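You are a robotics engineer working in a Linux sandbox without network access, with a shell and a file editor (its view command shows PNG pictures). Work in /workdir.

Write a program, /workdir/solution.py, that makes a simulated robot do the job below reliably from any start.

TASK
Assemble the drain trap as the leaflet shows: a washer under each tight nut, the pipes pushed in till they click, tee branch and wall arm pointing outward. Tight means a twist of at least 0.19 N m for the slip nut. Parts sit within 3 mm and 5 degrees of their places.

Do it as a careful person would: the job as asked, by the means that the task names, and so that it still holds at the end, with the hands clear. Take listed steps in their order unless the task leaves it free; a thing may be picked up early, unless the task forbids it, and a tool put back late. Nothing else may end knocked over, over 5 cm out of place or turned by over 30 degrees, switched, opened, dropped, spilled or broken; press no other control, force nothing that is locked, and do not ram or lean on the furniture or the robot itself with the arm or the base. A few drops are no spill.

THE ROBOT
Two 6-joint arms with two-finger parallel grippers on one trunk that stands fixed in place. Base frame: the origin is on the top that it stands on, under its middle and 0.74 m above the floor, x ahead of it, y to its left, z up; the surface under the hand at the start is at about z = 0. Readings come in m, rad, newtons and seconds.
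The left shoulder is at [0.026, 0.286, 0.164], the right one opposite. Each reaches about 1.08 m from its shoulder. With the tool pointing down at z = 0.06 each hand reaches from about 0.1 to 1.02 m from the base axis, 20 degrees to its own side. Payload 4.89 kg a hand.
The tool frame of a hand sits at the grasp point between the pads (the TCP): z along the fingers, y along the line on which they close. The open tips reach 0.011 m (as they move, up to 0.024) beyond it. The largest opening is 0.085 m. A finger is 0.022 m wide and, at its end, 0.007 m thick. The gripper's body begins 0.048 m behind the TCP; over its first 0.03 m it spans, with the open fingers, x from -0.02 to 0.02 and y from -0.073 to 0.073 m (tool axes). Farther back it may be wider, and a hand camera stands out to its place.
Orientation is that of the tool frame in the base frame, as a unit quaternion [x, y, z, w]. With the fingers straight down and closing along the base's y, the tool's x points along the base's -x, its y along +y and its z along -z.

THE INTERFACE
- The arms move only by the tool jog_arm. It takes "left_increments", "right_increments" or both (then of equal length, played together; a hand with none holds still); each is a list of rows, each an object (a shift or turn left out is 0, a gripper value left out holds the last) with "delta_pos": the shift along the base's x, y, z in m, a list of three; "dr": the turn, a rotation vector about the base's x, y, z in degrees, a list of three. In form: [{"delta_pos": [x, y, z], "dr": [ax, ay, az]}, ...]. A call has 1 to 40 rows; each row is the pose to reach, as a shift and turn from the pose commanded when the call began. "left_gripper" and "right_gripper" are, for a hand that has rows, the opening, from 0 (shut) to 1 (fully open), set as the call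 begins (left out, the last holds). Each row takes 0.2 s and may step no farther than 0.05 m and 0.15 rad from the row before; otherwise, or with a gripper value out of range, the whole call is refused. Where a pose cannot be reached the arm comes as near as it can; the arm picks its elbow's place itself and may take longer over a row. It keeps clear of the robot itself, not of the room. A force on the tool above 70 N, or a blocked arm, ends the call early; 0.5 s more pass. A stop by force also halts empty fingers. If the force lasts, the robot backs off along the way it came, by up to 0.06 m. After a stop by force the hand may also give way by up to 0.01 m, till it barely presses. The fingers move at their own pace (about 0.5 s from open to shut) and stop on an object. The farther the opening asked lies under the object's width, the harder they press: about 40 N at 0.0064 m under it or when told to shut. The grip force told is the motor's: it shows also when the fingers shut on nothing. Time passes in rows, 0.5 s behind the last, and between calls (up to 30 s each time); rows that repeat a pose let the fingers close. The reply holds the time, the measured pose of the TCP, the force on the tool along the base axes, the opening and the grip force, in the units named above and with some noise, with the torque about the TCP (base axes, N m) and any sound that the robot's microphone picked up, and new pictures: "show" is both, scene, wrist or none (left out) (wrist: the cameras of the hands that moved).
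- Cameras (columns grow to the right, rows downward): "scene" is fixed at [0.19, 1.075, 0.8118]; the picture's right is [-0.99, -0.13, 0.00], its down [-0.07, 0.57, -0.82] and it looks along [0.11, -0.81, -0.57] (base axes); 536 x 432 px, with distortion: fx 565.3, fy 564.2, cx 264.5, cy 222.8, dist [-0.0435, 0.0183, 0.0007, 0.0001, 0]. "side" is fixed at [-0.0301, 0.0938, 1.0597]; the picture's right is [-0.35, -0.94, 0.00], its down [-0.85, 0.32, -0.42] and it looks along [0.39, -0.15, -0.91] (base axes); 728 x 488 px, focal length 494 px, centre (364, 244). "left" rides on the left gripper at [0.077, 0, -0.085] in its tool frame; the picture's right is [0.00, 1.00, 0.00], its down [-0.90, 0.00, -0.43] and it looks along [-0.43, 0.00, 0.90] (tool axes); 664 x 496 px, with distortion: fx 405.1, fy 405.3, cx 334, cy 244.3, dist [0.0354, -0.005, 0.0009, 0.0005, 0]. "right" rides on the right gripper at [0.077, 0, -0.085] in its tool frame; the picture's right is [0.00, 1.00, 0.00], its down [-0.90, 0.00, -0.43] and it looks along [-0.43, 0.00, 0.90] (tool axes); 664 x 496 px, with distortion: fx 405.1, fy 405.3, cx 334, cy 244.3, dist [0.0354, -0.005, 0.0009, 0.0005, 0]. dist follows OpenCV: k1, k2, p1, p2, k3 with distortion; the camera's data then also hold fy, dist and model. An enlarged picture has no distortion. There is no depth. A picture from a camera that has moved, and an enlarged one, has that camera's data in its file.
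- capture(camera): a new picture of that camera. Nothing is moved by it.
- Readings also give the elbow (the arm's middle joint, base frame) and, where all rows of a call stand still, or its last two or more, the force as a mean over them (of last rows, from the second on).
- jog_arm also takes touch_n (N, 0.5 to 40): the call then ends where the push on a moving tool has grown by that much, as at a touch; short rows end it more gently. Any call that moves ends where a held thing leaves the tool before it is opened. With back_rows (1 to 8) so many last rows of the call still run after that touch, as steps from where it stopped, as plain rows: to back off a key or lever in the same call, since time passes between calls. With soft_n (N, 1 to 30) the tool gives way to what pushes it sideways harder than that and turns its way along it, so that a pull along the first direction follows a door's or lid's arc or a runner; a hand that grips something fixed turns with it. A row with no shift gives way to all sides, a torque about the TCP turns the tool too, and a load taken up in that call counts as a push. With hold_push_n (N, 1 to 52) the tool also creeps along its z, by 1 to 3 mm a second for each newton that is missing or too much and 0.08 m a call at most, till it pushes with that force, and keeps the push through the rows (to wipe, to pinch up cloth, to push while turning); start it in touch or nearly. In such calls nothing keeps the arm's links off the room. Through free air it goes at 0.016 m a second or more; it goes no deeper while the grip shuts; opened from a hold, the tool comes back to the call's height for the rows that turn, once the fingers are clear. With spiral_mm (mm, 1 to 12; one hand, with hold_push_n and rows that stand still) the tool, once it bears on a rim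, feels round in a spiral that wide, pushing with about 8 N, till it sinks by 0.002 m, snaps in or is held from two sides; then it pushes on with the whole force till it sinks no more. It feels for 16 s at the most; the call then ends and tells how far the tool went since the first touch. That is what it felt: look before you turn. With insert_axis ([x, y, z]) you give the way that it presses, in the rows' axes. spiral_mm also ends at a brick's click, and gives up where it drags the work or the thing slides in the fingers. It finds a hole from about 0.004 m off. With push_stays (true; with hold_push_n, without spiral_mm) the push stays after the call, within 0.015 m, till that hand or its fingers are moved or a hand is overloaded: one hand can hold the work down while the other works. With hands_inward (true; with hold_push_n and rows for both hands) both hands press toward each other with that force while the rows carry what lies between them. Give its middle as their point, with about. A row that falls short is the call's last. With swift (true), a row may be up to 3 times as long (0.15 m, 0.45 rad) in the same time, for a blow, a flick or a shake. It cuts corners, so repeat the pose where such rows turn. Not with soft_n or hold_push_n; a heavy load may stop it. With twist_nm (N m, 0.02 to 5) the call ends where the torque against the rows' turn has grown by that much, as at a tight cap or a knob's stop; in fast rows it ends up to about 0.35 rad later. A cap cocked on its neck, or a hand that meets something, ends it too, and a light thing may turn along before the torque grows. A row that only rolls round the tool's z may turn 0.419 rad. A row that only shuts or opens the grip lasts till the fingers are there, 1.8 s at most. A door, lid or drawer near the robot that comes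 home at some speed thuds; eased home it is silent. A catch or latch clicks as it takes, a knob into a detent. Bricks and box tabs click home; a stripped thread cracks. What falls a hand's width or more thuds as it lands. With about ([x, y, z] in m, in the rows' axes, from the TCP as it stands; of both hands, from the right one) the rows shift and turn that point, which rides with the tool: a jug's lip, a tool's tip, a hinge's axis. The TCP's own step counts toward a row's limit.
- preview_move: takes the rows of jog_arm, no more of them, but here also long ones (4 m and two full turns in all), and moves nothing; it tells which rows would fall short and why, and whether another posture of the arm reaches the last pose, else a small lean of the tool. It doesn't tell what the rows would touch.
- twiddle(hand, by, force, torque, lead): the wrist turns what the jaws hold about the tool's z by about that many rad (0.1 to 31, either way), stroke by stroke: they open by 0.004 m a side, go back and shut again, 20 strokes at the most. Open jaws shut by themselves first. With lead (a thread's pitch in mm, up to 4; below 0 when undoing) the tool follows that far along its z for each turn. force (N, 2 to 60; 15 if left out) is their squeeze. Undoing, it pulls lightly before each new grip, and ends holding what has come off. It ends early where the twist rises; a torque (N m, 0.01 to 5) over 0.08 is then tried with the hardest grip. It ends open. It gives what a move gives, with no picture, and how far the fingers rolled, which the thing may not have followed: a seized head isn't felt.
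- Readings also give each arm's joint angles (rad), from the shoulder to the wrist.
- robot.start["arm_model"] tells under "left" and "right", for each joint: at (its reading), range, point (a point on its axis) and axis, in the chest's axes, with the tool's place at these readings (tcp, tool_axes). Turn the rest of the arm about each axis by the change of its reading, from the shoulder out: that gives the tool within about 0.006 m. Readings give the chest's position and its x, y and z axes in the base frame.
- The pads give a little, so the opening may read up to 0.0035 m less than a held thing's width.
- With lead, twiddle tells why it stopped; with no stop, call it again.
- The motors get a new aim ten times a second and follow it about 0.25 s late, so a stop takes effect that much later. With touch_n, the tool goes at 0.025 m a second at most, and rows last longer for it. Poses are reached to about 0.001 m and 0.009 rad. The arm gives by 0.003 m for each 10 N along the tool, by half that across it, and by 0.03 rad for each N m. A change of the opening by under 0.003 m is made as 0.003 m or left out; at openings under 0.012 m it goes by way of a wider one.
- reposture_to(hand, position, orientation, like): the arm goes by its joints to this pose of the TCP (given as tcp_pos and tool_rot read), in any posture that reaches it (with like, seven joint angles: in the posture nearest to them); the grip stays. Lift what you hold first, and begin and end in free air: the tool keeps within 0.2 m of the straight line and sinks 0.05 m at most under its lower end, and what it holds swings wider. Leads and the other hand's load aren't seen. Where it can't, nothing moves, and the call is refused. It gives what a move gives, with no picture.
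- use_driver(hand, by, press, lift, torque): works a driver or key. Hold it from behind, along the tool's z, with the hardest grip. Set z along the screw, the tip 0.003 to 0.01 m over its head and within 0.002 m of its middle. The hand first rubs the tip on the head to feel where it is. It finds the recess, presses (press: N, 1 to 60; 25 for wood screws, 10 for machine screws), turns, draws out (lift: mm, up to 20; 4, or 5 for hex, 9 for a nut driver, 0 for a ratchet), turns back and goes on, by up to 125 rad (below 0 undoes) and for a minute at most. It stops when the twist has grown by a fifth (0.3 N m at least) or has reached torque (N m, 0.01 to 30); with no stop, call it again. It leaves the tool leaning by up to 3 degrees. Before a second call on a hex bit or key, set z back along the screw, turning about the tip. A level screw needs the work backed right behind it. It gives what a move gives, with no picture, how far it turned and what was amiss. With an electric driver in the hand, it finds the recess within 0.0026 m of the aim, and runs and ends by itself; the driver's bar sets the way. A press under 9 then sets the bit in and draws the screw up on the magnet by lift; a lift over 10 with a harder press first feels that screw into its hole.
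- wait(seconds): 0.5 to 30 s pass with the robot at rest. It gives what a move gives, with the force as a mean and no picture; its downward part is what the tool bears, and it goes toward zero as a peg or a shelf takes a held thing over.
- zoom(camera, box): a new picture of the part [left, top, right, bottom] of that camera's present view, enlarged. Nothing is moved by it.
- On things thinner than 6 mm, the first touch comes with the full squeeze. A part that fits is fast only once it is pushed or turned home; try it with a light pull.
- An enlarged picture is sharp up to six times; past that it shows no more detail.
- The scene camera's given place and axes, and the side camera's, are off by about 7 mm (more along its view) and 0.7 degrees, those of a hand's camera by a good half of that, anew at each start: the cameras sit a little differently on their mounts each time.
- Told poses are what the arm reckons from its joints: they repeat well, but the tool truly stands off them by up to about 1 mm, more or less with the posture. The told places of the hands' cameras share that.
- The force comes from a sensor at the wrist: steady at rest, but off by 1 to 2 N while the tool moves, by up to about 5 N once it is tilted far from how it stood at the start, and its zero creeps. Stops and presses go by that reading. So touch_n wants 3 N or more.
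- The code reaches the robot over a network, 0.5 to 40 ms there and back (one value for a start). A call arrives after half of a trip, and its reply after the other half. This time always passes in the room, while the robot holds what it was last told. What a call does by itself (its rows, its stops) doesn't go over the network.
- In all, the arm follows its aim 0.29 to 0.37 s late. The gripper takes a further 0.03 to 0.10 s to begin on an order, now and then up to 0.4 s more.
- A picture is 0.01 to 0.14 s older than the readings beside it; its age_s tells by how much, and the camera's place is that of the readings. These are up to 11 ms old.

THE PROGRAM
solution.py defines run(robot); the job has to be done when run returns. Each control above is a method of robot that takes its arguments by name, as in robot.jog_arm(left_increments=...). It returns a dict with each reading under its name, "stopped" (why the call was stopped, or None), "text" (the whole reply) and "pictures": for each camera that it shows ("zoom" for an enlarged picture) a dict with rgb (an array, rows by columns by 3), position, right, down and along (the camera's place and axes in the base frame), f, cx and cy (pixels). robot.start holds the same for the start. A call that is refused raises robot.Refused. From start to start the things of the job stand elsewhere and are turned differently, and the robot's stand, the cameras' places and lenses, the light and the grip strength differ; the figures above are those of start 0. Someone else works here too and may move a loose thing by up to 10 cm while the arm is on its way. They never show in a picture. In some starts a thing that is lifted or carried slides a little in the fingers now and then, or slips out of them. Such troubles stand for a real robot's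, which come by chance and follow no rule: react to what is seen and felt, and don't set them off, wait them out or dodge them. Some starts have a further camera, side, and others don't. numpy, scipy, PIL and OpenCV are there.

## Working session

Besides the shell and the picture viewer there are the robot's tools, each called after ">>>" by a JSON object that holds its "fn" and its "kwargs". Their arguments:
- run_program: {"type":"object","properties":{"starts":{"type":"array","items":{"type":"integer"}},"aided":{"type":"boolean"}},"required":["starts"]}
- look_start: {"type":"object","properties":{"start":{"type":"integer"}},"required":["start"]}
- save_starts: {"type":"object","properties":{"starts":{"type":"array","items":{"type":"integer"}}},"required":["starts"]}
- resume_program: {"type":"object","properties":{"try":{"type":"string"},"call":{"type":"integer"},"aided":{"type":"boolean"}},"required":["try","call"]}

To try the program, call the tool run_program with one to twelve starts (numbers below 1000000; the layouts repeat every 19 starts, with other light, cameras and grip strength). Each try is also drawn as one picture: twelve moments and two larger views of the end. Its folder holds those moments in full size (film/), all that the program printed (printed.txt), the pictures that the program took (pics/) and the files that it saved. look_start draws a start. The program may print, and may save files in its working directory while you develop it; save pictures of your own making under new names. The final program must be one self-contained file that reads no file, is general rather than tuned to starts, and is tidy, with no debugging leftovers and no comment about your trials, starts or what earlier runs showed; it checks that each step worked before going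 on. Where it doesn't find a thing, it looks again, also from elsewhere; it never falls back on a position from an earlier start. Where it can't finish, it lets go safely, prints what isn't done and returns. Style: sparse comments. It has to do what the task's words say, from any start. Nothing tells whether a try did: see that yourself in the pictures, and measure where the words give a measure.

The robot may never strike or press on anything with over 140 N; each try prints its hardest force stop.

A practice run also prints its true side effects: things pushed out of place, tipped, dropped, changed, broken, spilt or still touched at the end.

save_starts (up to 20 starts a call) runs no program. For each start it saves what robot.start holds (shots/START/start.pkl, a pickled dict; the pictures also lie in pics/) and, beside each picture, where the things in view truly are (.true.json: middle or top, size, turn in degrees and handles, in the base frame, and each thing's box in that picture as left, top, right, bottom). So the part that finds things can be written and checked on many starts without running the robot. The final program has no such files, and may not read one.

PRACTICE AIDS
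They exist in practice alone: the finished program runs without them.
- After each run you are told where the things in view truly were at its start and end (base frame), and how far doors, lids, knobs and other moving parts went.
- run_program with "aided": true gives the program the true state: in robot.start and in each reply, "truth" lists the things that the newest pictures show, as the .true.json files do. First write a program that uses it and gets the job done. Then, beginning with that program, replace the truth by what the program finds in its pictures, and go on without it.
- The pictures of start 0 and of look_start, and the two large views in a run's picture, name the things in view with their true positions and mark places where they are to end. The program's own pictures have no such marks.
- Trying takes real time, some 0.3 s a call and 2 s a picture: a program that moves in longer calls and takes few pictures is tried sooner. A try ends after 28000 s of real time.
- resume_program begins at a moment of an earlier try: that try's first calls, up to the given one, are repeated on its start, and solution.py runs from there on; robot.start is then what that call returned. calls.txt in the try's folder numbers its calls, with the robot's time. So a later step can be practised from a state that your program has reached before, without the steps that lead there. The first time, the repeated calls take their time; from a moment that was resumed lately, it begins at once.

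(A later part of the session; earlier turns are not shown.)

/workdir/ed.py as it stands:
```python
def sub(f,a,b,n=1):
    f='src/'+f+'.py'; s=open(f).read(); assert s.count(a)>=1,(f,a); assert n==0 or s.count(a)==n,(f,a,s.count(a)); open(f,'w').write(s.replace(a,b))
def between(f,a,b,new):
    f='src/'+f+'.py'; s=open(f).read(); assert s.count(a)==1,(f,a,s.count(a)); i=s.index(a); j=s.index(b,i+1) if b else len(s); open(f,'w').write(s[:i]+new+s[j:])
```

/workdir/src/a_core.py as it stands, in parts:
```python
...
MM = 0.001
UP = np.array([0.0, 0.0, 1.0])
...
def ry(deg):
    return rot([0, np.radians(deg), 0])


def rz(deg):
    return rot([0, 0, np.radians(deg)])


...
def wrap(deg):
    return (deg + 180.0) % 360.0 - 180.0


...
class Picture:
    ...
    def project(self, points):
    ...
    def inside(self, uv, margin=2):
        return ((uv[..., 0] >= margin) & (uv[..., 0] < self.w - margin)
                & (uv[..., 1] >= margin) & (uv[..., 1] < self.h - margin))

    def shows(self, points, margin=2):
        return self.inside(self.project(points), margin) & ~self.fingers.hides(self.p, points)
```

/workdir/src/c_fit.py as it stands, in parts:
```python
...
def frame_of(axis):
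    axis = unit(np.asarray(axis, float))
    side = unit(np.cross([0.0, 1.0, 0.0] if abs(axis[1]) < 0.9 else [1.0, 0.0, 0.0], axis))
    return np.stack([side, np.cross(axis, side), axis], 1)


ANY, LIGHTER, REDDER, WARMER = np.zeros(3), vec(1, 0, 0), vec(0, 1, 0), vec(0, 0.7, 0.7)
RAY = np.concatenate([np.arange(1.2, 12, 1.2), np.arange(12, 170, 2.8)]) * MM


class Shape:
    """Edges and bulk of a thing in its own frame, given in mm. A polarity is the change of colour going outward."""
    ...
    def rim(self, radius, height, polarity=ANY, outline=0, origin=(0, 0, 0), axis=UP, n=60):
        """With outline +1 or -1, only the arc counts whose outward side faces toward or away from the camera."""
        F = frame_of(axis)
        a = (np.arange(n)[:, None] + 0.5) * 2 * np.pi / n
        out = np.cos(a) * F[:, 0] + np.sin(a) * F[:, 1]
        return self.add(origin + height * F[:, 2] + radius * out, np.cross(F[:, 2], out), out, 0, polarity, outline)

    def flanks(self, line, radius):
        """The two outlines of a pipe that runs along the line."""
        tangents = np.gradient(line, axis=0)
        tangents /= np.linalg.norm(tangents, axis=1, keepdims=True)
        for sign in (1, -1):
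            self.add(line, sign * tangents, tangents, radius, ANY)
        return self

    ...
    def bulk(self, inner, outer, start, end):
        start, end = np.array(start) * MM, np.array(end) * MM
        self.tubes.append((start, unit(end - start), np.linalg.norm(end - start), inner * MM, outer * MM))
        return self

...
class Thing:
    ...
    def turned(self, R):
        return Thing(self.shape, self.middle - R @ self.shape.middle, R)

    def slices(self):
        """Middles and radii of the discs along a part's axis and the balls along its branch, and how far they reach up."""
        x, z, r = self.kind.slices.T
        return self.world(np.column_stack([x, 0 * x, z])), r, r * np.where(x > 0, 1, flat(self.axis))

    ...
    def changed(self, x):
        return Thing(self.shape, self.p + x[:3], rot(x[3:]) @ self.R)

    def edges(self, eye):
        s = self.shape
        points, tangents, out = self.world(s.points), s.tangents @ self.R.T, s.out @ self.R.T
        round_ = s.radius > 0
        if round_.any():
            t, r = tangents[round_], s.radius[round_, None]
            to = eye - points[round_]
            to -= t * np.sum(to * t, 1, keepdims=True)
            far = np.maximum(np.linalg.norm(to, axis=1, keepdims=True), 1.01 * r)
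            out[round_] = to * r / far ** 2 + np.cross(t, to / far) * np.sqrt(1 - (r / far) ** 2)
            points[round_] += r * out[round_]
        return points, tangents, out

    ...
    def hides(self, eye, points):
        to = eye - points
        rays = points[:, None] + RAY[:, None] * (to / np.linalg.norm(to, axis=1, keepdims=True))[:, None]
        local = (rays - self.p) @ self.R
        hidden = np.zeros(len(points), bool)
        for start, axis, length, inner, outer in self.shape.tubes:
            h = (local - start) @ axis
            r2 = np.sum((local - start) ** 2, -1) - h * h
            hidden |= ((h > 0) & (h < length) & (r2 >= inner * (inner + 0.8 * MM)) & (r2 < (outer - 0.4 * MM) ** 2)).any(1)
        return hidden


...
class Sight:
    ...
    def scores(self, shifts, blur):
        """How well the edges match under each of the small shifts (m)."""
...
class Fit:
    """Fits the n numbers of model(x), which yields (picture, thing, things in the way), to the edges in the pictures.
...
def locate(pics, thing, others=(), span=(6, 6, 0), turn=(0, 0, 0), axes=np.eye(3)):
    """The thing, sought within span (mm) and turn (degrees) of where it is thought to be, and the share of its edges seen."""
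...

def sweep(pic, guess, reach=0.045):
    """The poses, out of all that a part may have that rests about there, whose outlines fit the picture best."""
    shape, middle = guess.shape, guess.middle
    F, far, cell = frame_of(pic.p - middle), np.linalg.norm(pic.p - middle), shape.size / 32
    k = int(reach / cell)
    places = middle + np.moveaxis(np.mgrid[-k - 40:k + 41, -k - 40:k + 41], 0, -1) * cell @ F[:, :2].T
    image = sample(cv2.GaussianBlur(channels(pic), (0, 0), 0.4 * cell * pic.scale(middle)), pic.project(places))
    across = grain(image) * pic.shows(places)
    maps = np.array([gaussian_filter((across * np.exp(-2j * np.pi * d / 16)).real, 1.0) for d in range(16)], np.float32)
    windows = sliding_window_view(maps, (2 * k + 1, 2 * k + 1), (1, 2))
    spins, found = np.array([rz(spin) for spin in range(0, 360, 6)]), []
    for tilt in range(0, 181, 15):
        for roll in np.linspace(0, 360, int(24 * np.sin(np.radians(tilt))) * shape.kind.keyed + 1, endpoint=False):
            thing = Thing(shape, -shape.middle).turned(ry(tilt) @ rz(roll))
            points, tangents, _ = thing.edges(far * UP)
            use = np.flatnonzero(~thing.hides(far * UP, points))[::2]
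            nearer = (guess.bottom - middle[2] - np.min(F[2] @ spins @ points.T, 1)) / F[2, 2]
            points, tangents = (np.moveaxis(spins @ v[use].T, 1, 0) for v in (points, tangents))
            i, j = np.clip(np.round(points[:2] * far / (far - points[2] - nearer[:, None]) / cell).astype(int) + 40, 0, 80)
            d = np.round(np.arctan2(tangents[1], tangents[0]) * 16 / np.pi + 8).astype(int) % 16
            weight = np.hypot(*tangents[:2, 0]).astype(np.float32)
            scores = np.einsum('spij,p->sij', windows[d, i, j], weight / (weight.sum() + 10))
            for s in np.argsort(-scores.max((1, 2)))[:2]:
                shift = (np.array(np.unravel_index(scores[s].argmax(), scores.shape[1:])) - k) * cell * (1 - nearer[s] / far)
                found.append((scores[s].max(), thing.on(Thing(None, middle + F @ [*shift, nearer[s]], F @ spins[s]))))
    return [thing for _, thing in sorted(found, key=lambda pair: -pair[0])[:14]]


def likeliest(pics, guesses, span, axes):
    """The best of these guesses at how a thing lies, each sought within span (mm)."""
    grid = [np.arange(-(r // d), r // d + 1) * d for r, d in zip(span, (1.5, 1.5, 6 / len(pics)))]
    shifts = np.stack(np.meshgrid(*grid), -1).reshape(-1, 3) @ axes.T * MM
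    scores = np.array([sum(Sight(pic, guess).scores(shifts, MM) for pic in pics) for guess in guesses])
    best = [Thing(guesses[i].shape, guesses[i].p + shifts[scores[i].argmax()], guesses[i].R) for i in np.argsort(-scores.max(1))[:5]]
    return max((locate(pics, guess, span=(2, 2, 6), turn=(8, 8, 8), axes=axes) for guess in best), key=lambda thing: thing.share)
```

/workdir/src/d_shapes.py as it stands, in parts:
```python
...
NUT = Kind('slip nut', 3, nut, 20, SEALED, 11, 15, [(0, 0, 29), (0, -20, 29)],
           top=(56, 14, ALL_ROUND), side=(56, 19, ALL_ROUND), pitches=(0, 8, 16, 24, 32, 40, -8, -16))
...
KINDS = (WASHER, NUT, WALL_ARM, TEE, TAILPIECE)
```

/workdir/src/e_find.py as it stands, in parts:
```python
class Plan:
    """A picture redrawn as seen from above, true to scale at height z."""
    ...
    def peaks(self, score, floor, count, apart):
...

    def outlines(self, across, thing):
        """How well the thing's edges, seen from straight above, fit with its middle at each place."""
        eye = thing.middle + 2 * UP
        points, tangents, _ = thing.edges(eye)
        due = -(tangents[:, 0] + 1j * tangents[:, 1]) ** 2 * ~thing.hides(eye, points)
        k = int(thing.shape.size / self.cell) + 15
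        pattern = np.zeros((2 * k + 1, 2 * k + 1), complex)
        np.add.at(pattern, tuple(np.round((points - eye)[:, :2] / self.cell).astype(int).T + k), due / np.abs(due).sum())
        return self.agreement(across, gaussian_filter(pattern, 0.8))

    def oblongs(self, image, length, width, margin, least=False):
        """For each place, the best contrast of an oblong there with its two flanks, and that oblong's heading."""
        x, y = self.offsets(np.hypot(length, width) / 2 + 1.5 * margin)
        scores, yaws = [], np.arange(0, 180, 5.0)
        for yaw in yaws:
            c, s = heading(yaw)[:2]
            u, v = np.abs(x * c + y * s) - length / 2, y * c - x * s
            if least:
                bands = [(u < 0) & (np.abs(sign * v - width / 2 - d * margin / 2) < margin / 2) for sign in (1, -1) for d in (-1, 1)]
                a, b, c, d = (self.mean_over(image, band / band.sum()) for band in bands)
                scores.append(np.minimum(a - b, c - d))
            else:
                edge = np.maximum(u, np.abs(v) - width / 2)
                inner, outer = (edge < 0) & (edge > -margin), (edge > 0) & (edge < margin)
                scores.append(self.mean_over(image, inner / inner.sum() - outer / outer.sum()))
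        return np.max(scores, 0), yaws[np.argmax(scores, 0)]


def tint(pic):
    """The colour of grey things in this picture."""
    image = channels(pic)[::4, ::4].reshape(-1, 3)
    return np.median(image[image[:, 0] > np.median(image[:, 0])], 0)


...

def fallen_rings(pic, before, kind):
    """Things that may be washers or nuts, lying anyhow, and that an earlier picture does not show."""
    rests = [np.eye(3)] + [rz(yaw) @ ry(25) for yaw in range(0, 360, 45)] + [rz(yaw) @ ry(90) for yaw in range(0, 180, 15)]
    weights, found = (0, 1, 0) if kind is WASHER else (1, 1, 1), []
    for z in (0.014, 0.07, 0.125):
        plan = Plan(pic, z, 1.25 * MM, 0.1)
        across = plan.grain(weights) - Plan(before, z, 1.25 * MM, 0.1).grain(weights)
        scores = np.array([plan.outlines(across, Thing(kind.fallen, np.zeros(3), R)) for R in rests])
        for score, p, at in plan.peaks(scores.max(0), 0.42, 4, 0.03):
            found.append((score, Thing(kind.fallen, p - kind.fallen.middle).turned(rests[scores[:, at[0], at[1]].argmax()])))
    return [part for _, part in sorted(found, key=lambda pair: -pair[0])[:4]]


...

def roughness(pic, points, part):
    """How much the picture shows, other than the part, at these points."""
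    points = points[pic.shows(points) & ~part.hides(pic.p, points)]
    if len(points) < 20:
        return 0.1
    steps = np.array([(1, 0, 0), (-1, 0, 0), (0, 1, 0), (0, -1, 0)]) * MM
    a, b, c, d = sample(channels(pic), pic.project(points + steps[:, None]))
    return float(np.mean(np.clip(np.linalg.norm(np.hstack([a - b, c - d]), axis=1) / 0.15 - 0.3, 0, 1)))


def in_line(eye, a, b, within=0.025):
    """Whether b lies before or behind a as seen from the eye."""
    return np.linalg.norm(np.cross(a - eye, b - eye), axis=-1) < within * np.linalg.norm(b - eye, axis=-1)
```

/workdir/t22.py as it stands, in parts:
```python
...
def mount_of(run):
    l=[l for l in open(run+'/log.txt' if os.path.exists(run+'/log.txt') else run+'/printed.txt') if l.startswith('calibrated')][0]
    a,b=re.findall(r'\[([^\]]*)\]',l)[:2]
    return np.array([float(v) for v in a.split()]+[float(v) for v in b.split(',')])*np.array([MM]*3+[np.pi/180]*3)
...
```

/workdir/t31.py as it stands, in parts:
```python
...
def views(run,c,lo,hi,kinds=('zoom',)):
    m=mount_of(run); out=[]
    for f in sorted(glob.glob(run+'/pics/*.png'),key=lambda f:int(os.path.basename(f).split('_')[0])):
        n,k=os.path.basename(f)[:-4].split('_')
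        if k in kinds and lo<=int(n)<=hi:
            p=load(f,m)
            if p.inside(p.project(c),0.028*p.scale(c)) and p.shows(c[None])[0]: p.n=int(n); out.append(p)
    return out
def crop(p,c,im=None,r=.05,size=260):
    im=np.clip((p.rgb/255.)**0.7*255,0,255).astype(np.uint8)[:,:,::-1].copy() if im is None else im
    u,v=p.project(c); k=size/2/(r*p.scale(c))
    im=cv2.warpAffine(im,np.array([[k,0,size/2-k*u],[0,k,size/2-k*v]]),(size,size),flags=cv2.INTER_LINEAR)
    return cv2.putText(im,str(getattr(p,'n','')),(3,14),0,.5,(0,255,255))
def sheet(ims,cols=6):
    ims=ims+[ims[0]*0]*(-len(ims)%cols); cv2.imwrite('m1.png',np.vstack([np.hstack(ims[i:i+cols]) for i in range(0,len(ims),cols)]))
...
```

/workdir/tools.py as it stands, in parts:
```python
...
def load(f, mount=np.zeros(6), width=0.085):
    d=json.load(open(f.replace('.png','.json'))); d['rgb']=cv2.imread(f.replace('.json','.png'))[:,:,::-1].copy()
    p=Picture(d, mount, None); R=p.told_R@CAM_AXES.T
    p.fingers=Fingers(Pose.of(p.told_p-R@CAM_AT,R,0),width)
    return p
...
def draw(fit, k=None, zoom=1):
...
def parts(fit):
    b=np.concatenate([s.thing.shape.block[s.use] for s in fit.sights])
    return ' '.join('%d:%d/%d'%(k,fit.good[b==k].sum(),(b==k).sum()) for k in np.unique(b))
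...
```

View /workdir/m1.png

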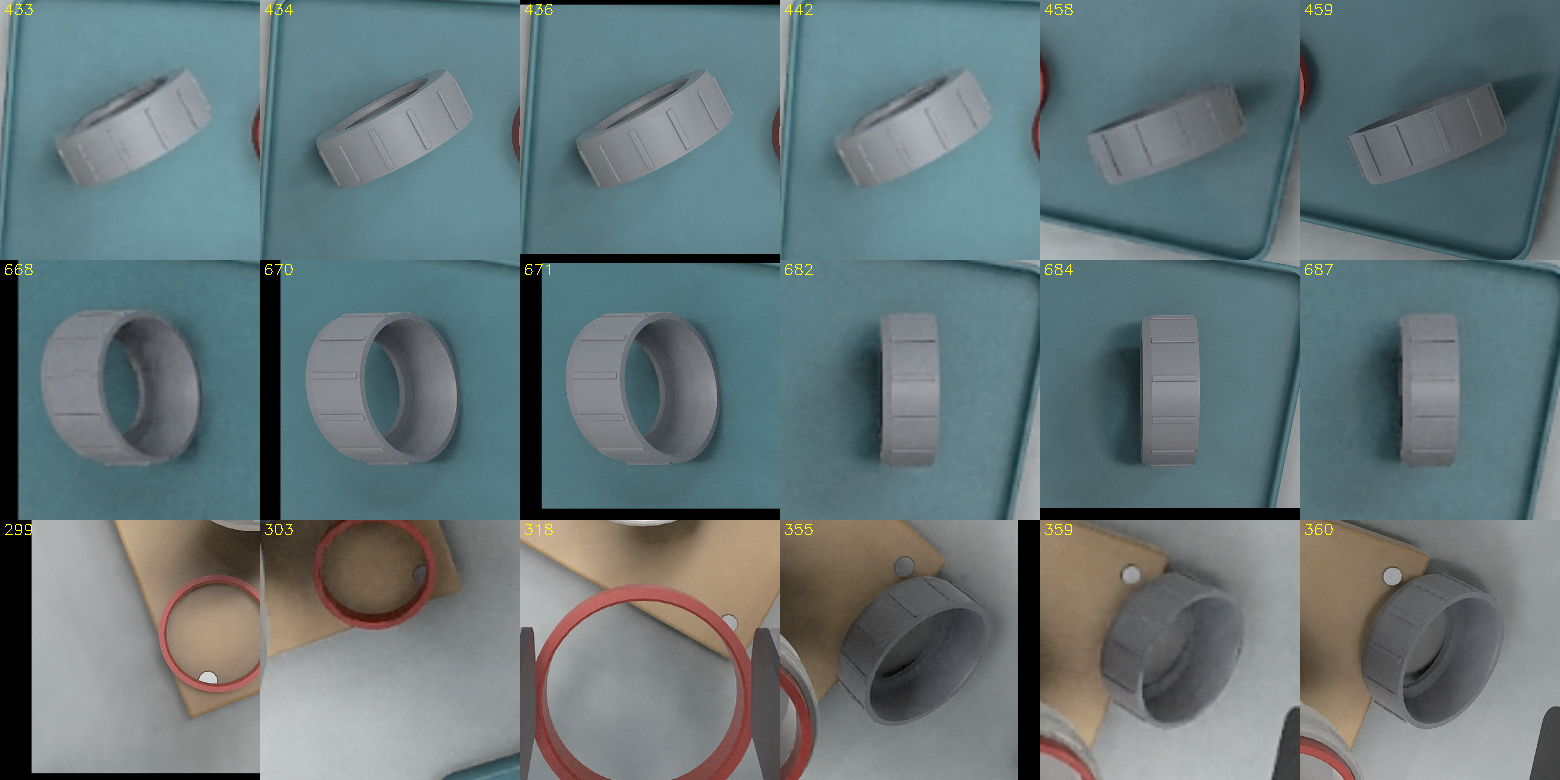

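```bash
cd /workdir && python3 - <<'E'
from ed import *
between('e_find','def fallen_rings','def roughness','''def novelties(pic, before, kind, known):
    """Places on the bench where something of this kind's colour shows, other than in an earlier picture or the known things."""
    plan, earlier = (Plan(view, 0.02, 2.5 * MM, 0.1) for view in (pic, before))
    change, colour = plan.image - earlier.image, plan.image - tint(pic)
    counts = pic.shows(plan.places) & before.shows(plan.places)
    if not counts.any():
        return []
    change -= np.median(change[counts], 0)
    if kind is WASHER:
        change = np.clip(np.minimum(change[..., 1], colour[..., 1]) / 0.25 - 0.5, 0, 1) * (colour[..., 1] > colour[..., 2])
    else:
        change = np.clip(np.linalg.norm(change, axis=-1) / 0.1 - 0.3, 0, 1) * (np.linalg.norm(colour[..., 1:], axis=-1) < 0.17)
        change *= colour[..., 0] > -0.45 if kind.is_pipe else np.abs(colour[..., 0] + 0.55) < 0.7
    for middle in (middle for thing in known if kind is not WASHER for middle in thing.slices()[0]):
        counts &= ~in_line(pic.p, middle, plan.places, 0.032)
    score = gaussian_filter(change * counts, max(0.4 * kind.fallen.size, 0.019) / plan.cell)
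    score *= score >= cv2.dilate(score, np.ones((5, 5)))
    return [p for _, p, _ in plan.peaks(score, 0.04 if kind is WASHER else 0.12, 4, kind.fallen.size)]


def rivals(pic, part, reach):
    """The ways in which a part may lie that is seen about there."""
    if part.kind.is_pipe and part.shape is not part.kind.fallen:
        return [part.turned(part.R @ rz(yaw) @ ry(tilt)) for yaw in (-8, 0, 8) for tilt in (0, 6)]
    axes, step = frame_of(pic.p - part.middle), part.shape.size / 12 / MM
    guesses = sweep(pic, Thing(part.kind.fallen, part.p, part.R), reach)
    return [locate([pic], guess, (), (step, step, 30), (10, 10, 8), axes) for guess in guesses]


''')
between('e_find','    def outlines(self','    def oblongs','')
sub('c_fit','def sweep(pic, guess, reach=0.045):','def sweep(pic, guess, reach):')
sub('c_fit','''            for s in np.argsort(-scores.max((1, 2)))[:2]:
''','''            best = scores.max((1, 2))
            for s in best.argmax(), np.argmax(best - (np.abs(wrap(6 * (np.arange(60) - best.argmax()))) < 80)):
''')
sub('c_fit','''[:14]]''','''[:14 if shape.kind.keyed else 9]]''')
E
cat > t32.py <<'E'
from t31 import *
K={k.name:k for k in KINDS}
def cases():
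  for run in sorted(glob.glob('runs/02[89]_start*')+glob.glob('runs/03*_start*')):
    if not os.path.exists(run+'/log.txt'): continue
    m=mount_of(run); fs=sorted(glob.glob(run+'/pics/*.png'),key=lambda f:int(os.path.basename(f).split('_')[0])); N=lambda f:int(os.path.basename(f).split('_')[0])
    ends=[N(f) for f in fs if 'scene' in f][1:]; k=0; last=None; seen=[]
    early=[load(f,m) for f in fs if 'left' in f][2:9]
    for l in open(run+'/log.txt'):
        if 'examined' in l:
            s=float(l.split(' s')[-1]); 
            if not last or s>last[0]: last=(s,l)
        if l.startswith('TRUTH'):
            kind=next(K[n] for n in K if n in l); t=re.findall(r'\(\((-?\d+), (-?\d+), (-?\d+)\), (\d+)',l); t=[x for x in t if int(x[3])>25]
            if t: c=np.array(t[0][:3],float)*MM
            elif last:
                p=np.array(re.findall(r'\[([^\]]*)\]',last[1])[0].split(),float)*MM; c=p+[0,0,0]
            lo=ends[k-1] if k else 0; hi=ends[k]; k+=1
            if (t or last) and not any(np.linalg.norm(c-o)<.005 for o in seen):
                seen.append(c); mine=[f for f in fs if lo<N(f)<hi-1]
                thud=[]; 
                pics=[]
                for f in mine:
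                    p=load(f,m); p.n=N(f); p.zoom='zoom' in f; pics.append(p)
                surveys=[(p,min(early,key=lambda q:np.linalg.norm(q.p-p.p)+np.linalg.norm(q.R-p.R))) for p in pics if not p.zoom and p.n>110]
                yield run,kind,c,[(p,b) for p,b in surveys if np.linalg.norm(p.p-b.p)<.01],pics,(last[1].strip() if last else '')
            last=None
def lying(kind,p,floor):
    t=Thing(kind.fallen,p-kind.fallen.middle).turned(ry(90)@rz(90) if kind.is_pipe else np.eye(3)); return t
if __name__=='__main__':
  ims=[]
  for run,kind,c,surveys,pics,line in cases():
    if kind.is_pipe: continue
    out=[]
    for pic,before in surveys:
        if not (pic.shows(c[None],30)[0]): continue
        ps=novelties(pic,before,kind,[]); hit=[i for i,p in enumerate(ps) if in_line(pic.p,c,p,.03)]
        if not hit: out.append('miss/%d'%len(ps)); continue
        p=ps[hit[0]]; floor=.008 if c[2]<.06 else .115 if c[2]<.16 else .2
        p=p+(pic.p-p)*(floor+kind.length/2-p[2])/(pic.p-p)[2]; g=lying(kind,p,floor); t0=time.time()
        f=max(rivals(pic,g,.022),key=lambda t:t.share)
        out.append('%d/%d s%.2f t%.0f d%.0f'%(hit[0],len(ps),f.share,f.tilt,1e3*np.linalg.norm(f.middle-c)))
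        if len(out)<2: ims.append(crop(pic,c,draw(f.fit)[0],size=200))
    print(run[5:],kind.name,(c*1e3).round(),line.split(']')[-1],'|',' | '.join(out[:4]))
  print('%.1f s'%(time.time()-t0)); sheet(ims,7)
E
python3 t32.py
```

```text
028_start3 washer [220. -18. 126.]  y0.1 t4.9 s0.69 | 
028_start3 slip nut [ 229. -153.    7.]  y-120.0 t166.8 s0.57 | 0/3 s0.53 t166 d16
028_start8 washer [182. -60. 125.]  y0.0 t3.4 s0.57 | 
028_start8 washer [219. 328.  15.]  y-0.0 t2.0 s0.67 | miss/0
029_start10 washer [ 269. -153.    9.]  y0.0 t0.8 s0.81 | miss/0
029_start10 washer [251. 330.  14.]  y-180.0 t0.9 s0.81 | miss/0
029_start10 washer [312. -18. 212.]  y-179.9 t15.0 s0.85 | 
029_start10 slip nut [330. -66.  40.]  y0.0 t0.9 s0.73 | 3/4 s0.29 t9 d42 | miss/4
029_start14 slip nut [ 243. -248.   24.]  y0.0 t0.8 s0.68 | miss/0
029_start14 washer [243. 197.  13.]  y180.0 t0.5 s0.79 | 0/2 s0.85 t4 d2
029_start14 washer [229. -87.  29.]  y-0.0 t1.5 s0.69 | 0/1 s0.88 t2 d10
029_start14 slip nut [ 218. -119.   24.]  y-120.0 t11.4 s0.36 | 1/3 s0.52 t146 d6 | 0/2 s0.55 t16 d3 | 0/2 s0.57 t5 d7 | 0/2 s0.52 t146 d3
029_start14 slip nut [ 219. -114.   16.]  y89.9 t145.3 s0.62 | 1/3 s0.46 t145 d8 | 0/2 s0.53 t142 d7 | 0/2 s0.63 t144 d7
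029_start14 slip nut [ 253. -237.   36.]  y69.5 t89.9 s0.55 | 0/2 s0.84 t90 d11 | 1/3 s0.48 t87 d9 | 0/2 s0.51 t63 d41 | 0/2 s0.66 t86 d11
029_start14 slip nut [ 242. -256.   33.]  y-90.0 t35.8 s0.20 | 3/4 s0.87 t91 d8 | 1/4 s0.51 t87 d3 | 0/4 s0.53 t87 d5 | miss/4
029_start16 washer [261.  62.  13.]  y-0.0 t0.4 s0.77 | miss/0
029_start16 slip nut [ 210. -200.   17.]  y90.0 t142.4 s0.65 | 0/1 s0.65 t141 d8
029_start16 slip nut [248.  83.  35.]  y-176.7 t90.0 s0.67 | 0/2 s0.57 t88 d11 | 0/1 s0.64 t94 d18 | 0/1 s0.56 t94 d15
029_start16 slip nut [240.  75.  33.]  y-120.0 t11.9 s0.22 | 0/4 s0.79 t88 d9 | 0/4 s0.50 t69 d34 | 0/3 s0.54 t94 d14 | 0/4 s0.59 t94 d9
029_start3 washer [359. -87.  18.]  y167.3 t89.9 s0.88 | miss/0 | 0/1 s0.91 t89 d49 | 0/1 s0.75 t89 d36
029_start3 slip nut [ 226. -301.   25.]  y120.0 t7.5 s0.59 | miss/4
1.3 s
```

View /workdir/m1.png

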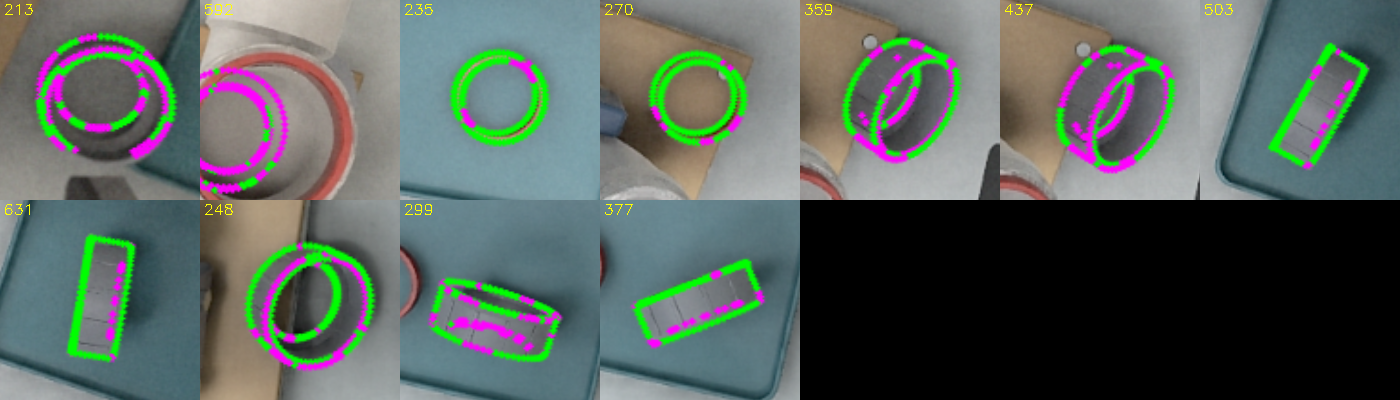

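```bash
cd /workdir && python3 - <<'E'
from ed import *
sub('c_fit','RAY = np.concatenate([np.arange(1.2, 12, 1.2), np.arange(12, 170, 2.8)]) * MM\n','')
between('c_fit','''        to = eye - points
        rays''','''        hidden = np.zeros(len(points), bool)
        for start, axis''','''        to = (eye - points) / np.linalg.norm(eye - points, axis=1, keepdims=True)
        passing = np.sum((self.middle - points) * to, 1, keepdims=True) + 1.05 * self.shape.size * np.linspace(-1, 1, 60)
        steps = np.hstack([np.tile(np.arange(1.2, 12, 1.2) * MM, (len(points), 1)), np.maximum(passing, 1.2 * MM)])
        local = self.local(points[:, None] + steps[..., None] * to[:, None])
''')
sub('e_find','0.04 if kind is WASHER','0.012 if kind is WASHER')
E
cat > t33.py <<'E'
from t32 import *
ims=[]
for run,kind,c,surveys,pics,line in cases():
    if kind.is_pipe: continue
    close=[p for p in pics if p.zoom and np.linalg.norm(p.p-c)<.27 and p.inside(p.project(c),150)][-2:]
    if len(close)<2 or np.linalg.norm(close[0].p-close[1].p)<.02: continue
    g=lying(kind,c+[.004,-.003,.0],0); g.p[2]+= (.008 if c[2]<.06 else .115 if c[2]<.16 else .2)-g.bottom
    t0=time.time(); f=likeliest(close,rivals(close[0],g,.02),(3,3,21),frame_of(close[0].p-g.middle))
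    print(run[5:],kind.name,line.split('[')[-1],'->',f.p*1e3,'t%.1f s%.2f'%(f.tilt,f.share),parts(f.fit),'%.1fs'%(time.time()-t0))
    if kind is NUT and f.share>.4: ims+=[crop(p,f.middle,im,.04) for p,im in zip(close,draw(f.fit))]
sheet(ims[:18])
E
python3 t33.py
```

```text
028_start3 washer 219.6 -18.3 125.9] y0.1 t4.9 s0.69 -> [219.43 -18.09 126.6 ] t3.5 s0.64 0:84/95 1:11/25 2:48/95 3:10/25 1.0s
028_start8 washer 182.2 -59.8 124.9] y0.0 t3.4 s0.57 -> [182.3  -59.78 124.9 ] t3.0 s0.57 0:81/95 1:7/25 2:39/95 3:11/25 1.0s
028_start8 washer 219.  327.9  14.8] y-0.0 t2.0 s0.67 -> [219.01 327.86  14.37] t1.9 s0.68 0:64/100 1:21/22 2:69/98 3:10/20 1.0s
029_start10 washer  269.2 -152.7    9.4] y0.0 t0.8 s0.81 -> [ 269.22 -152.71    9.44] t0.7 s0.82 0:95/95 1:26/26 2:54/94 3:21/25 1.1s
029_start10 washer 250.7 329.8  13.6] y-180.0 t0.9 s0.81 -> [250.74 329.79  13.61] t0.3 s0.81 0:69/95 1:25/25 2:77/95 3:23/25 1.0s
029_start10 washer 311.8 -18.2 211.9] y-179.9 t15.0 s0.85 -> [311.86 -18.24 212.15] t15.1 s0.83 0:59/74 1:41/48 2:62/73 3:38/46 1.0s
029_start14 slip nut  243.3 -248.1   24.3] y0.0 t0.8 s0.68 -> [ 243.13 -248.11   24.89] t1.7 s0.64 0:69/120 1:80/120 2:84/120 3:13/16 4:18/30 5:8/16 6:10/16 1.4s
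029_start14 washer 243.1 196.7  13.1] y180.0 t0.5 s0.79 -> [243.16 196.68  13.27] t0.4 s0.80 0:76/95 1:25/25 2:69/95 3:23/25 1.0s
029_start14 washer 229.3 -87.1  29. ] y-0.0 t1.5 s0.69 -> [229.13 -87.09  29.14] t0.2 s0.70 0:88/95 1:19/25 2:45/95 3:16/25 1.0s
029_start14 slip nut  218.9 -114.2   16.2] y89.9 t145.3 s0.62 -> [ 218.2  -126.99   32.44] t32.3 s0.36 0:48/120 1:49/120 2:22/88 3:15/37 4:15/64 5:12/16 6:3/16 1.3s
029_start14 slip nut  252.6 -237.3   35.6] y69.5 t89.9 s0.55 -> [ 247.2  -256.7    33.46] t89.9 s0.44 1:19/63 3:34/60 4:41/94 5:7/16 6:9/16 1.4s
029_start14 slip nut 353.6 208.2  35.3] y-90.0 t35.8 s0.20 -> [ 246.35 -254.52   37.17] t46.8 s0.34 0:35/120 1:46/120 2:48/107 3:13/39 4:13/57 5:3/16 6:4/16 1.7s
029_start16 washer 261.2  61.5  13.3] y-0.0 t0.4 s0.77 -> [261.14  61.5   13.48] t0.7 s0.81 0:79/95 1:26/26 2:66/94 3:23/25 1.0s
029_start16 slip nut  210.2 -200.1   17.3] y90.0 t142.4 s0.65 -> [ 210.35 -202.7    -2.54] t134.3 s0.33 0:23/40 1:10/61 2:19/48 3:40/120 4:40/120 5:3/16 6:2/16 1.3s
029_start16 slip nut 247.9  82.9  34.9] y-176.7 t90.0 s0.67 -> [227.76  86.02  34.88] t90.0 s0.71 0:49/60 1:52/64 4:27/68 5:15/16 6:15/16 1.3s
029_start16 slip nut 354.8  42.7  22.2] y-120.0 t11.9 s0.22 -> [247.78  82.53  32.96] t90.6 s0.46 0:48/60 1:58/91 2:7/39 3:22/79 4:32/91 5:8/16 6:7/16 1.5s
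029_start3 washer 358.6 -87.1  18.3] y167.3 t89.9 s0.88 -> [366.26 -90.22  14.96] t77.8 s0.20 0:19/64 1:0/3 3:5/56 0.9s
029_start3 slip nut  226.2 -301.1   24.7] y120.0 t7.5 s0.59 -> [ 226.2  -301.16   24.57] t7.6 s0.58 0:77/120 1:59/120 2:83/120 3:7/10 4:19/54 5:14/16 6:6/16 1.5s
```

View /workdir/m1.png

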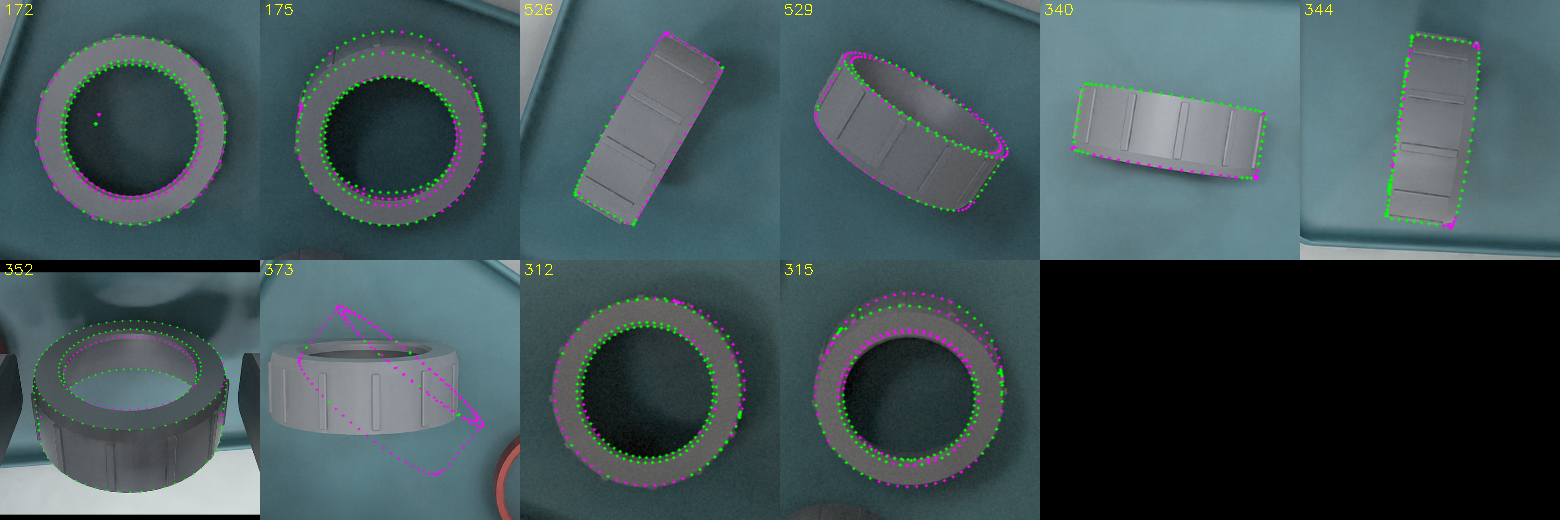

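```bash
cd /workdir && cat > t34.py <<'E'
from t31 import *
def P(run,*ns):
    run='runs/'+run; m=mount_of(run); out=[]
    for n in ns: p=load(f'{run}/pics/{n}_zoom.png',m); p.n=n; out.append(p)
    return out
for run,c,lo,hi in (('029_start14',(.219,-.119,.024),430,490),('029_start16',(.21,-.2,.024),240,290),('028_start3',(.229,-.153,.014),205,250),('029_start3',(.359,-.087,.022),120,260)):
    print(run,[(p.n,round(np.linalg.norm(p.p-c),2)) for p in views('runs/'+run,np.array(c),lo,hi)])
E
python3 t34.py
```

```text
029_start14 [(438, np.float64(0.4)), (439, np.float64(0.4)), (440, np.float64(0.4)), (447, np.float64(0.4)), (448, np.float64(0.4)), (449, np.float64(0.4)), (451, np.float64(0.4)), (458, np.float64(0.4)), (462, np.float64(0.24)), (465, np.float64(0.24)), (470, np.float64(0.22)), (473, np.float64(0.12))]
029_start16 [(249, np.float64(0.39)), (250, np.float64(0.39)), (255, np.float64(0.24)), (259, np.float64(0.24)), (264, np.float64(0.24)), (267, np.float64(0.13))]
028_start3 [(214, np.float64(0.43)), (215, np.float64(0.43)), (217, np.float64(0.43)), (222, np.float64(0.43)), (226, np.float64(0.27)), (229, np.float64(0.27)), (235, np.float64(0.22)), (239, np.float64(0.13))]
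029_start3 [(160, np.float64(0.29)), (212, np.float64(0.39)), (213, np.float64(0.39)), (216, np.float64(0.26)), (220, np.float64(0.26)), (224, np.float64(0.42)), (229, np.float64(0.25)), (245, np.float64(0.44)), (249, np.float64(0.25)), (252, np.float64(0.25))]
```

```bash
cd /workdir && cat >> t34.py <<'E'
C=[(P('029_start14',462,465),(.219,-.119,.024)),(P('029_start16',255,259),(.21,-.203,.024)),(P('028_start3',226,229),(.229,-.153,.016)),(P('029_start14',526,529),(.246,-.256,.033)),
   (P('029_start16',340,344),(.238,.083,.033)),(P('029_start14',172,175),(.243,-.248,.014)),(P('029_start3',312,315),(.226,-.301,.015))]
def est(pics,c,kind=NUT):
    g=Thing(kind.fallen,np.array(c)-kind.fallen.middle+[.004,-.003,0]); g.p[2]+=.008-g.bottom
    rs=rivals(pics[0],g,.02); f=likeliest(pics,rs,(3,3,21),frame_of(pics[0].p-g.middle))
    print(f.middle*1e3,'t%.1f s%.2f'%(f.tilt,f.share),parts(f.fit),[(round(r.tilt),round(float(r.share),2)) for r in rs][:6]); return f
if __name__=='__main__':
  T=[est(*c) for c in C]; est(P('029_start3',249,252),(.359,-.087,.022),WASHER)
  x0=np.array([20.85,27.75,-.3,19.7,-2.3,26.2,28.3,-20,28.3])
  def shape(v):
    s=Shape().rim(v[0],0).rim(v[1],v[2]).rim(v[3],v[4]).rim(v[5],v[7]).rim(v[6],v[7]).flanks(np.linspace((0, 0, -4), (0, 0, -18), 8),v[8])
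    s.kind=NUT; return s.bulk(20.3, 27.2, 0*UP, -3 * UP).bulk(25.8, 27.8, -UP, -20 * UP)
  sp=np.array([.002]*3+[.05]*3)
  def model(x):
    s=shape(x0+x[:9]); return [(p,Thing(s,t.p,t.R).changed(x[9+6*i:15+6*i]*sp),()) for i,t in enumerate(T) for p in t.pics]
  f=Fit(model,9+6*len(T)); print(x0+f.x[:9],f.share,parts(f))
  sheet([crop(s.pic,s.thing.middle,im,.036) for s,im in zip(f.sights,draw(f))][:12])
E
python3 t34.py | tail -n +5
```

```text
[ 219.24 -119.74   18.74] t148.5 s0.36 0:21/54 1:17/59 2:35/76 3:34/120 4:43/120 5:2/16 6:12/16 [(16, 0.35), (167, 0.33), (31, 0.37), (149, 0.37), (16, 0.33), (151, 0.34)]
[ 210.05 -210.16    3.79] t134.2 s0.35 0:11/40 1:8/61 2:30/48 3:42/120 4:53/120 5:2/16 6:2/16 [(14, 0.27), (164, 0.27), (179, 0.29), (179, 0.29), (166, 0.35), (15, 0.33)]
[ 229.78 -151.21   16.59] t166.1 s0.55 0:13/47 1:14/43 2:49/120 3:88/120 4:83/120 5:14/16 6:3/16 [(179, 0.44), (179, 0.44), (166, 0.56), (14, 0.41), (152, 0.37), (14, 0.41)]
[ 249.74 -247.09   32.68] t90.0 s0.62 1:13/63 3:54/60 4:71/94 5:14/16 6:3/16 [(90, 0.8), (90, 0.77), (76, 0.19), (103, 0.19), (102, 0.2), (75, 0.22)]
[237.98  84.44  34.97] t90.1 s0.69 1:34/64 3:43/60 4:65/94 5:15/16 6:15/16 [(87, 0.37), (90, 0.71), (118, 0.18), (76, 0.28), (108, 0.17), (102, 0.19)]
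[ 243.21 -247.88   14.74] t1.3 s0.66 0:71/120 1:77/120 2:86/120 3:13/16 4:17/30 5:16/16 6:10/16 [(1, 0.85), (1, 0.85), (9, 0.69), (5, 0.77), (178, 0.64), (178, 0.64)]
[ 226.89 -302.2    14.6 ] t7.0 s0.60 0:81/120 1:62/120 2:80/120 3:6/12 4:20/54 5:15/16 6:12/16 [(1, 0.77), (1, 0.77), (8, 0.73), (8, 0.62), (178, 0.42), (178, 0.42)]
[360.98 -86.28  22.7 ] t73.6 s0.19 0:24/63 1:0/8 2:1/12 3:2/57 [(90, 0.18), (88, 0.02), (104, 0.1), (77, 0.22), (104, 0.07), (119, 0.15)]
[ 20.5   27.57  -0.25  19.65  -2.56  26.03  28.52 -20.35  28.55] 0.5831300104566051 0:230/443 1:260/525 2:332/484 3:321/565 4:380/628 5:72/112 6:78/112
```

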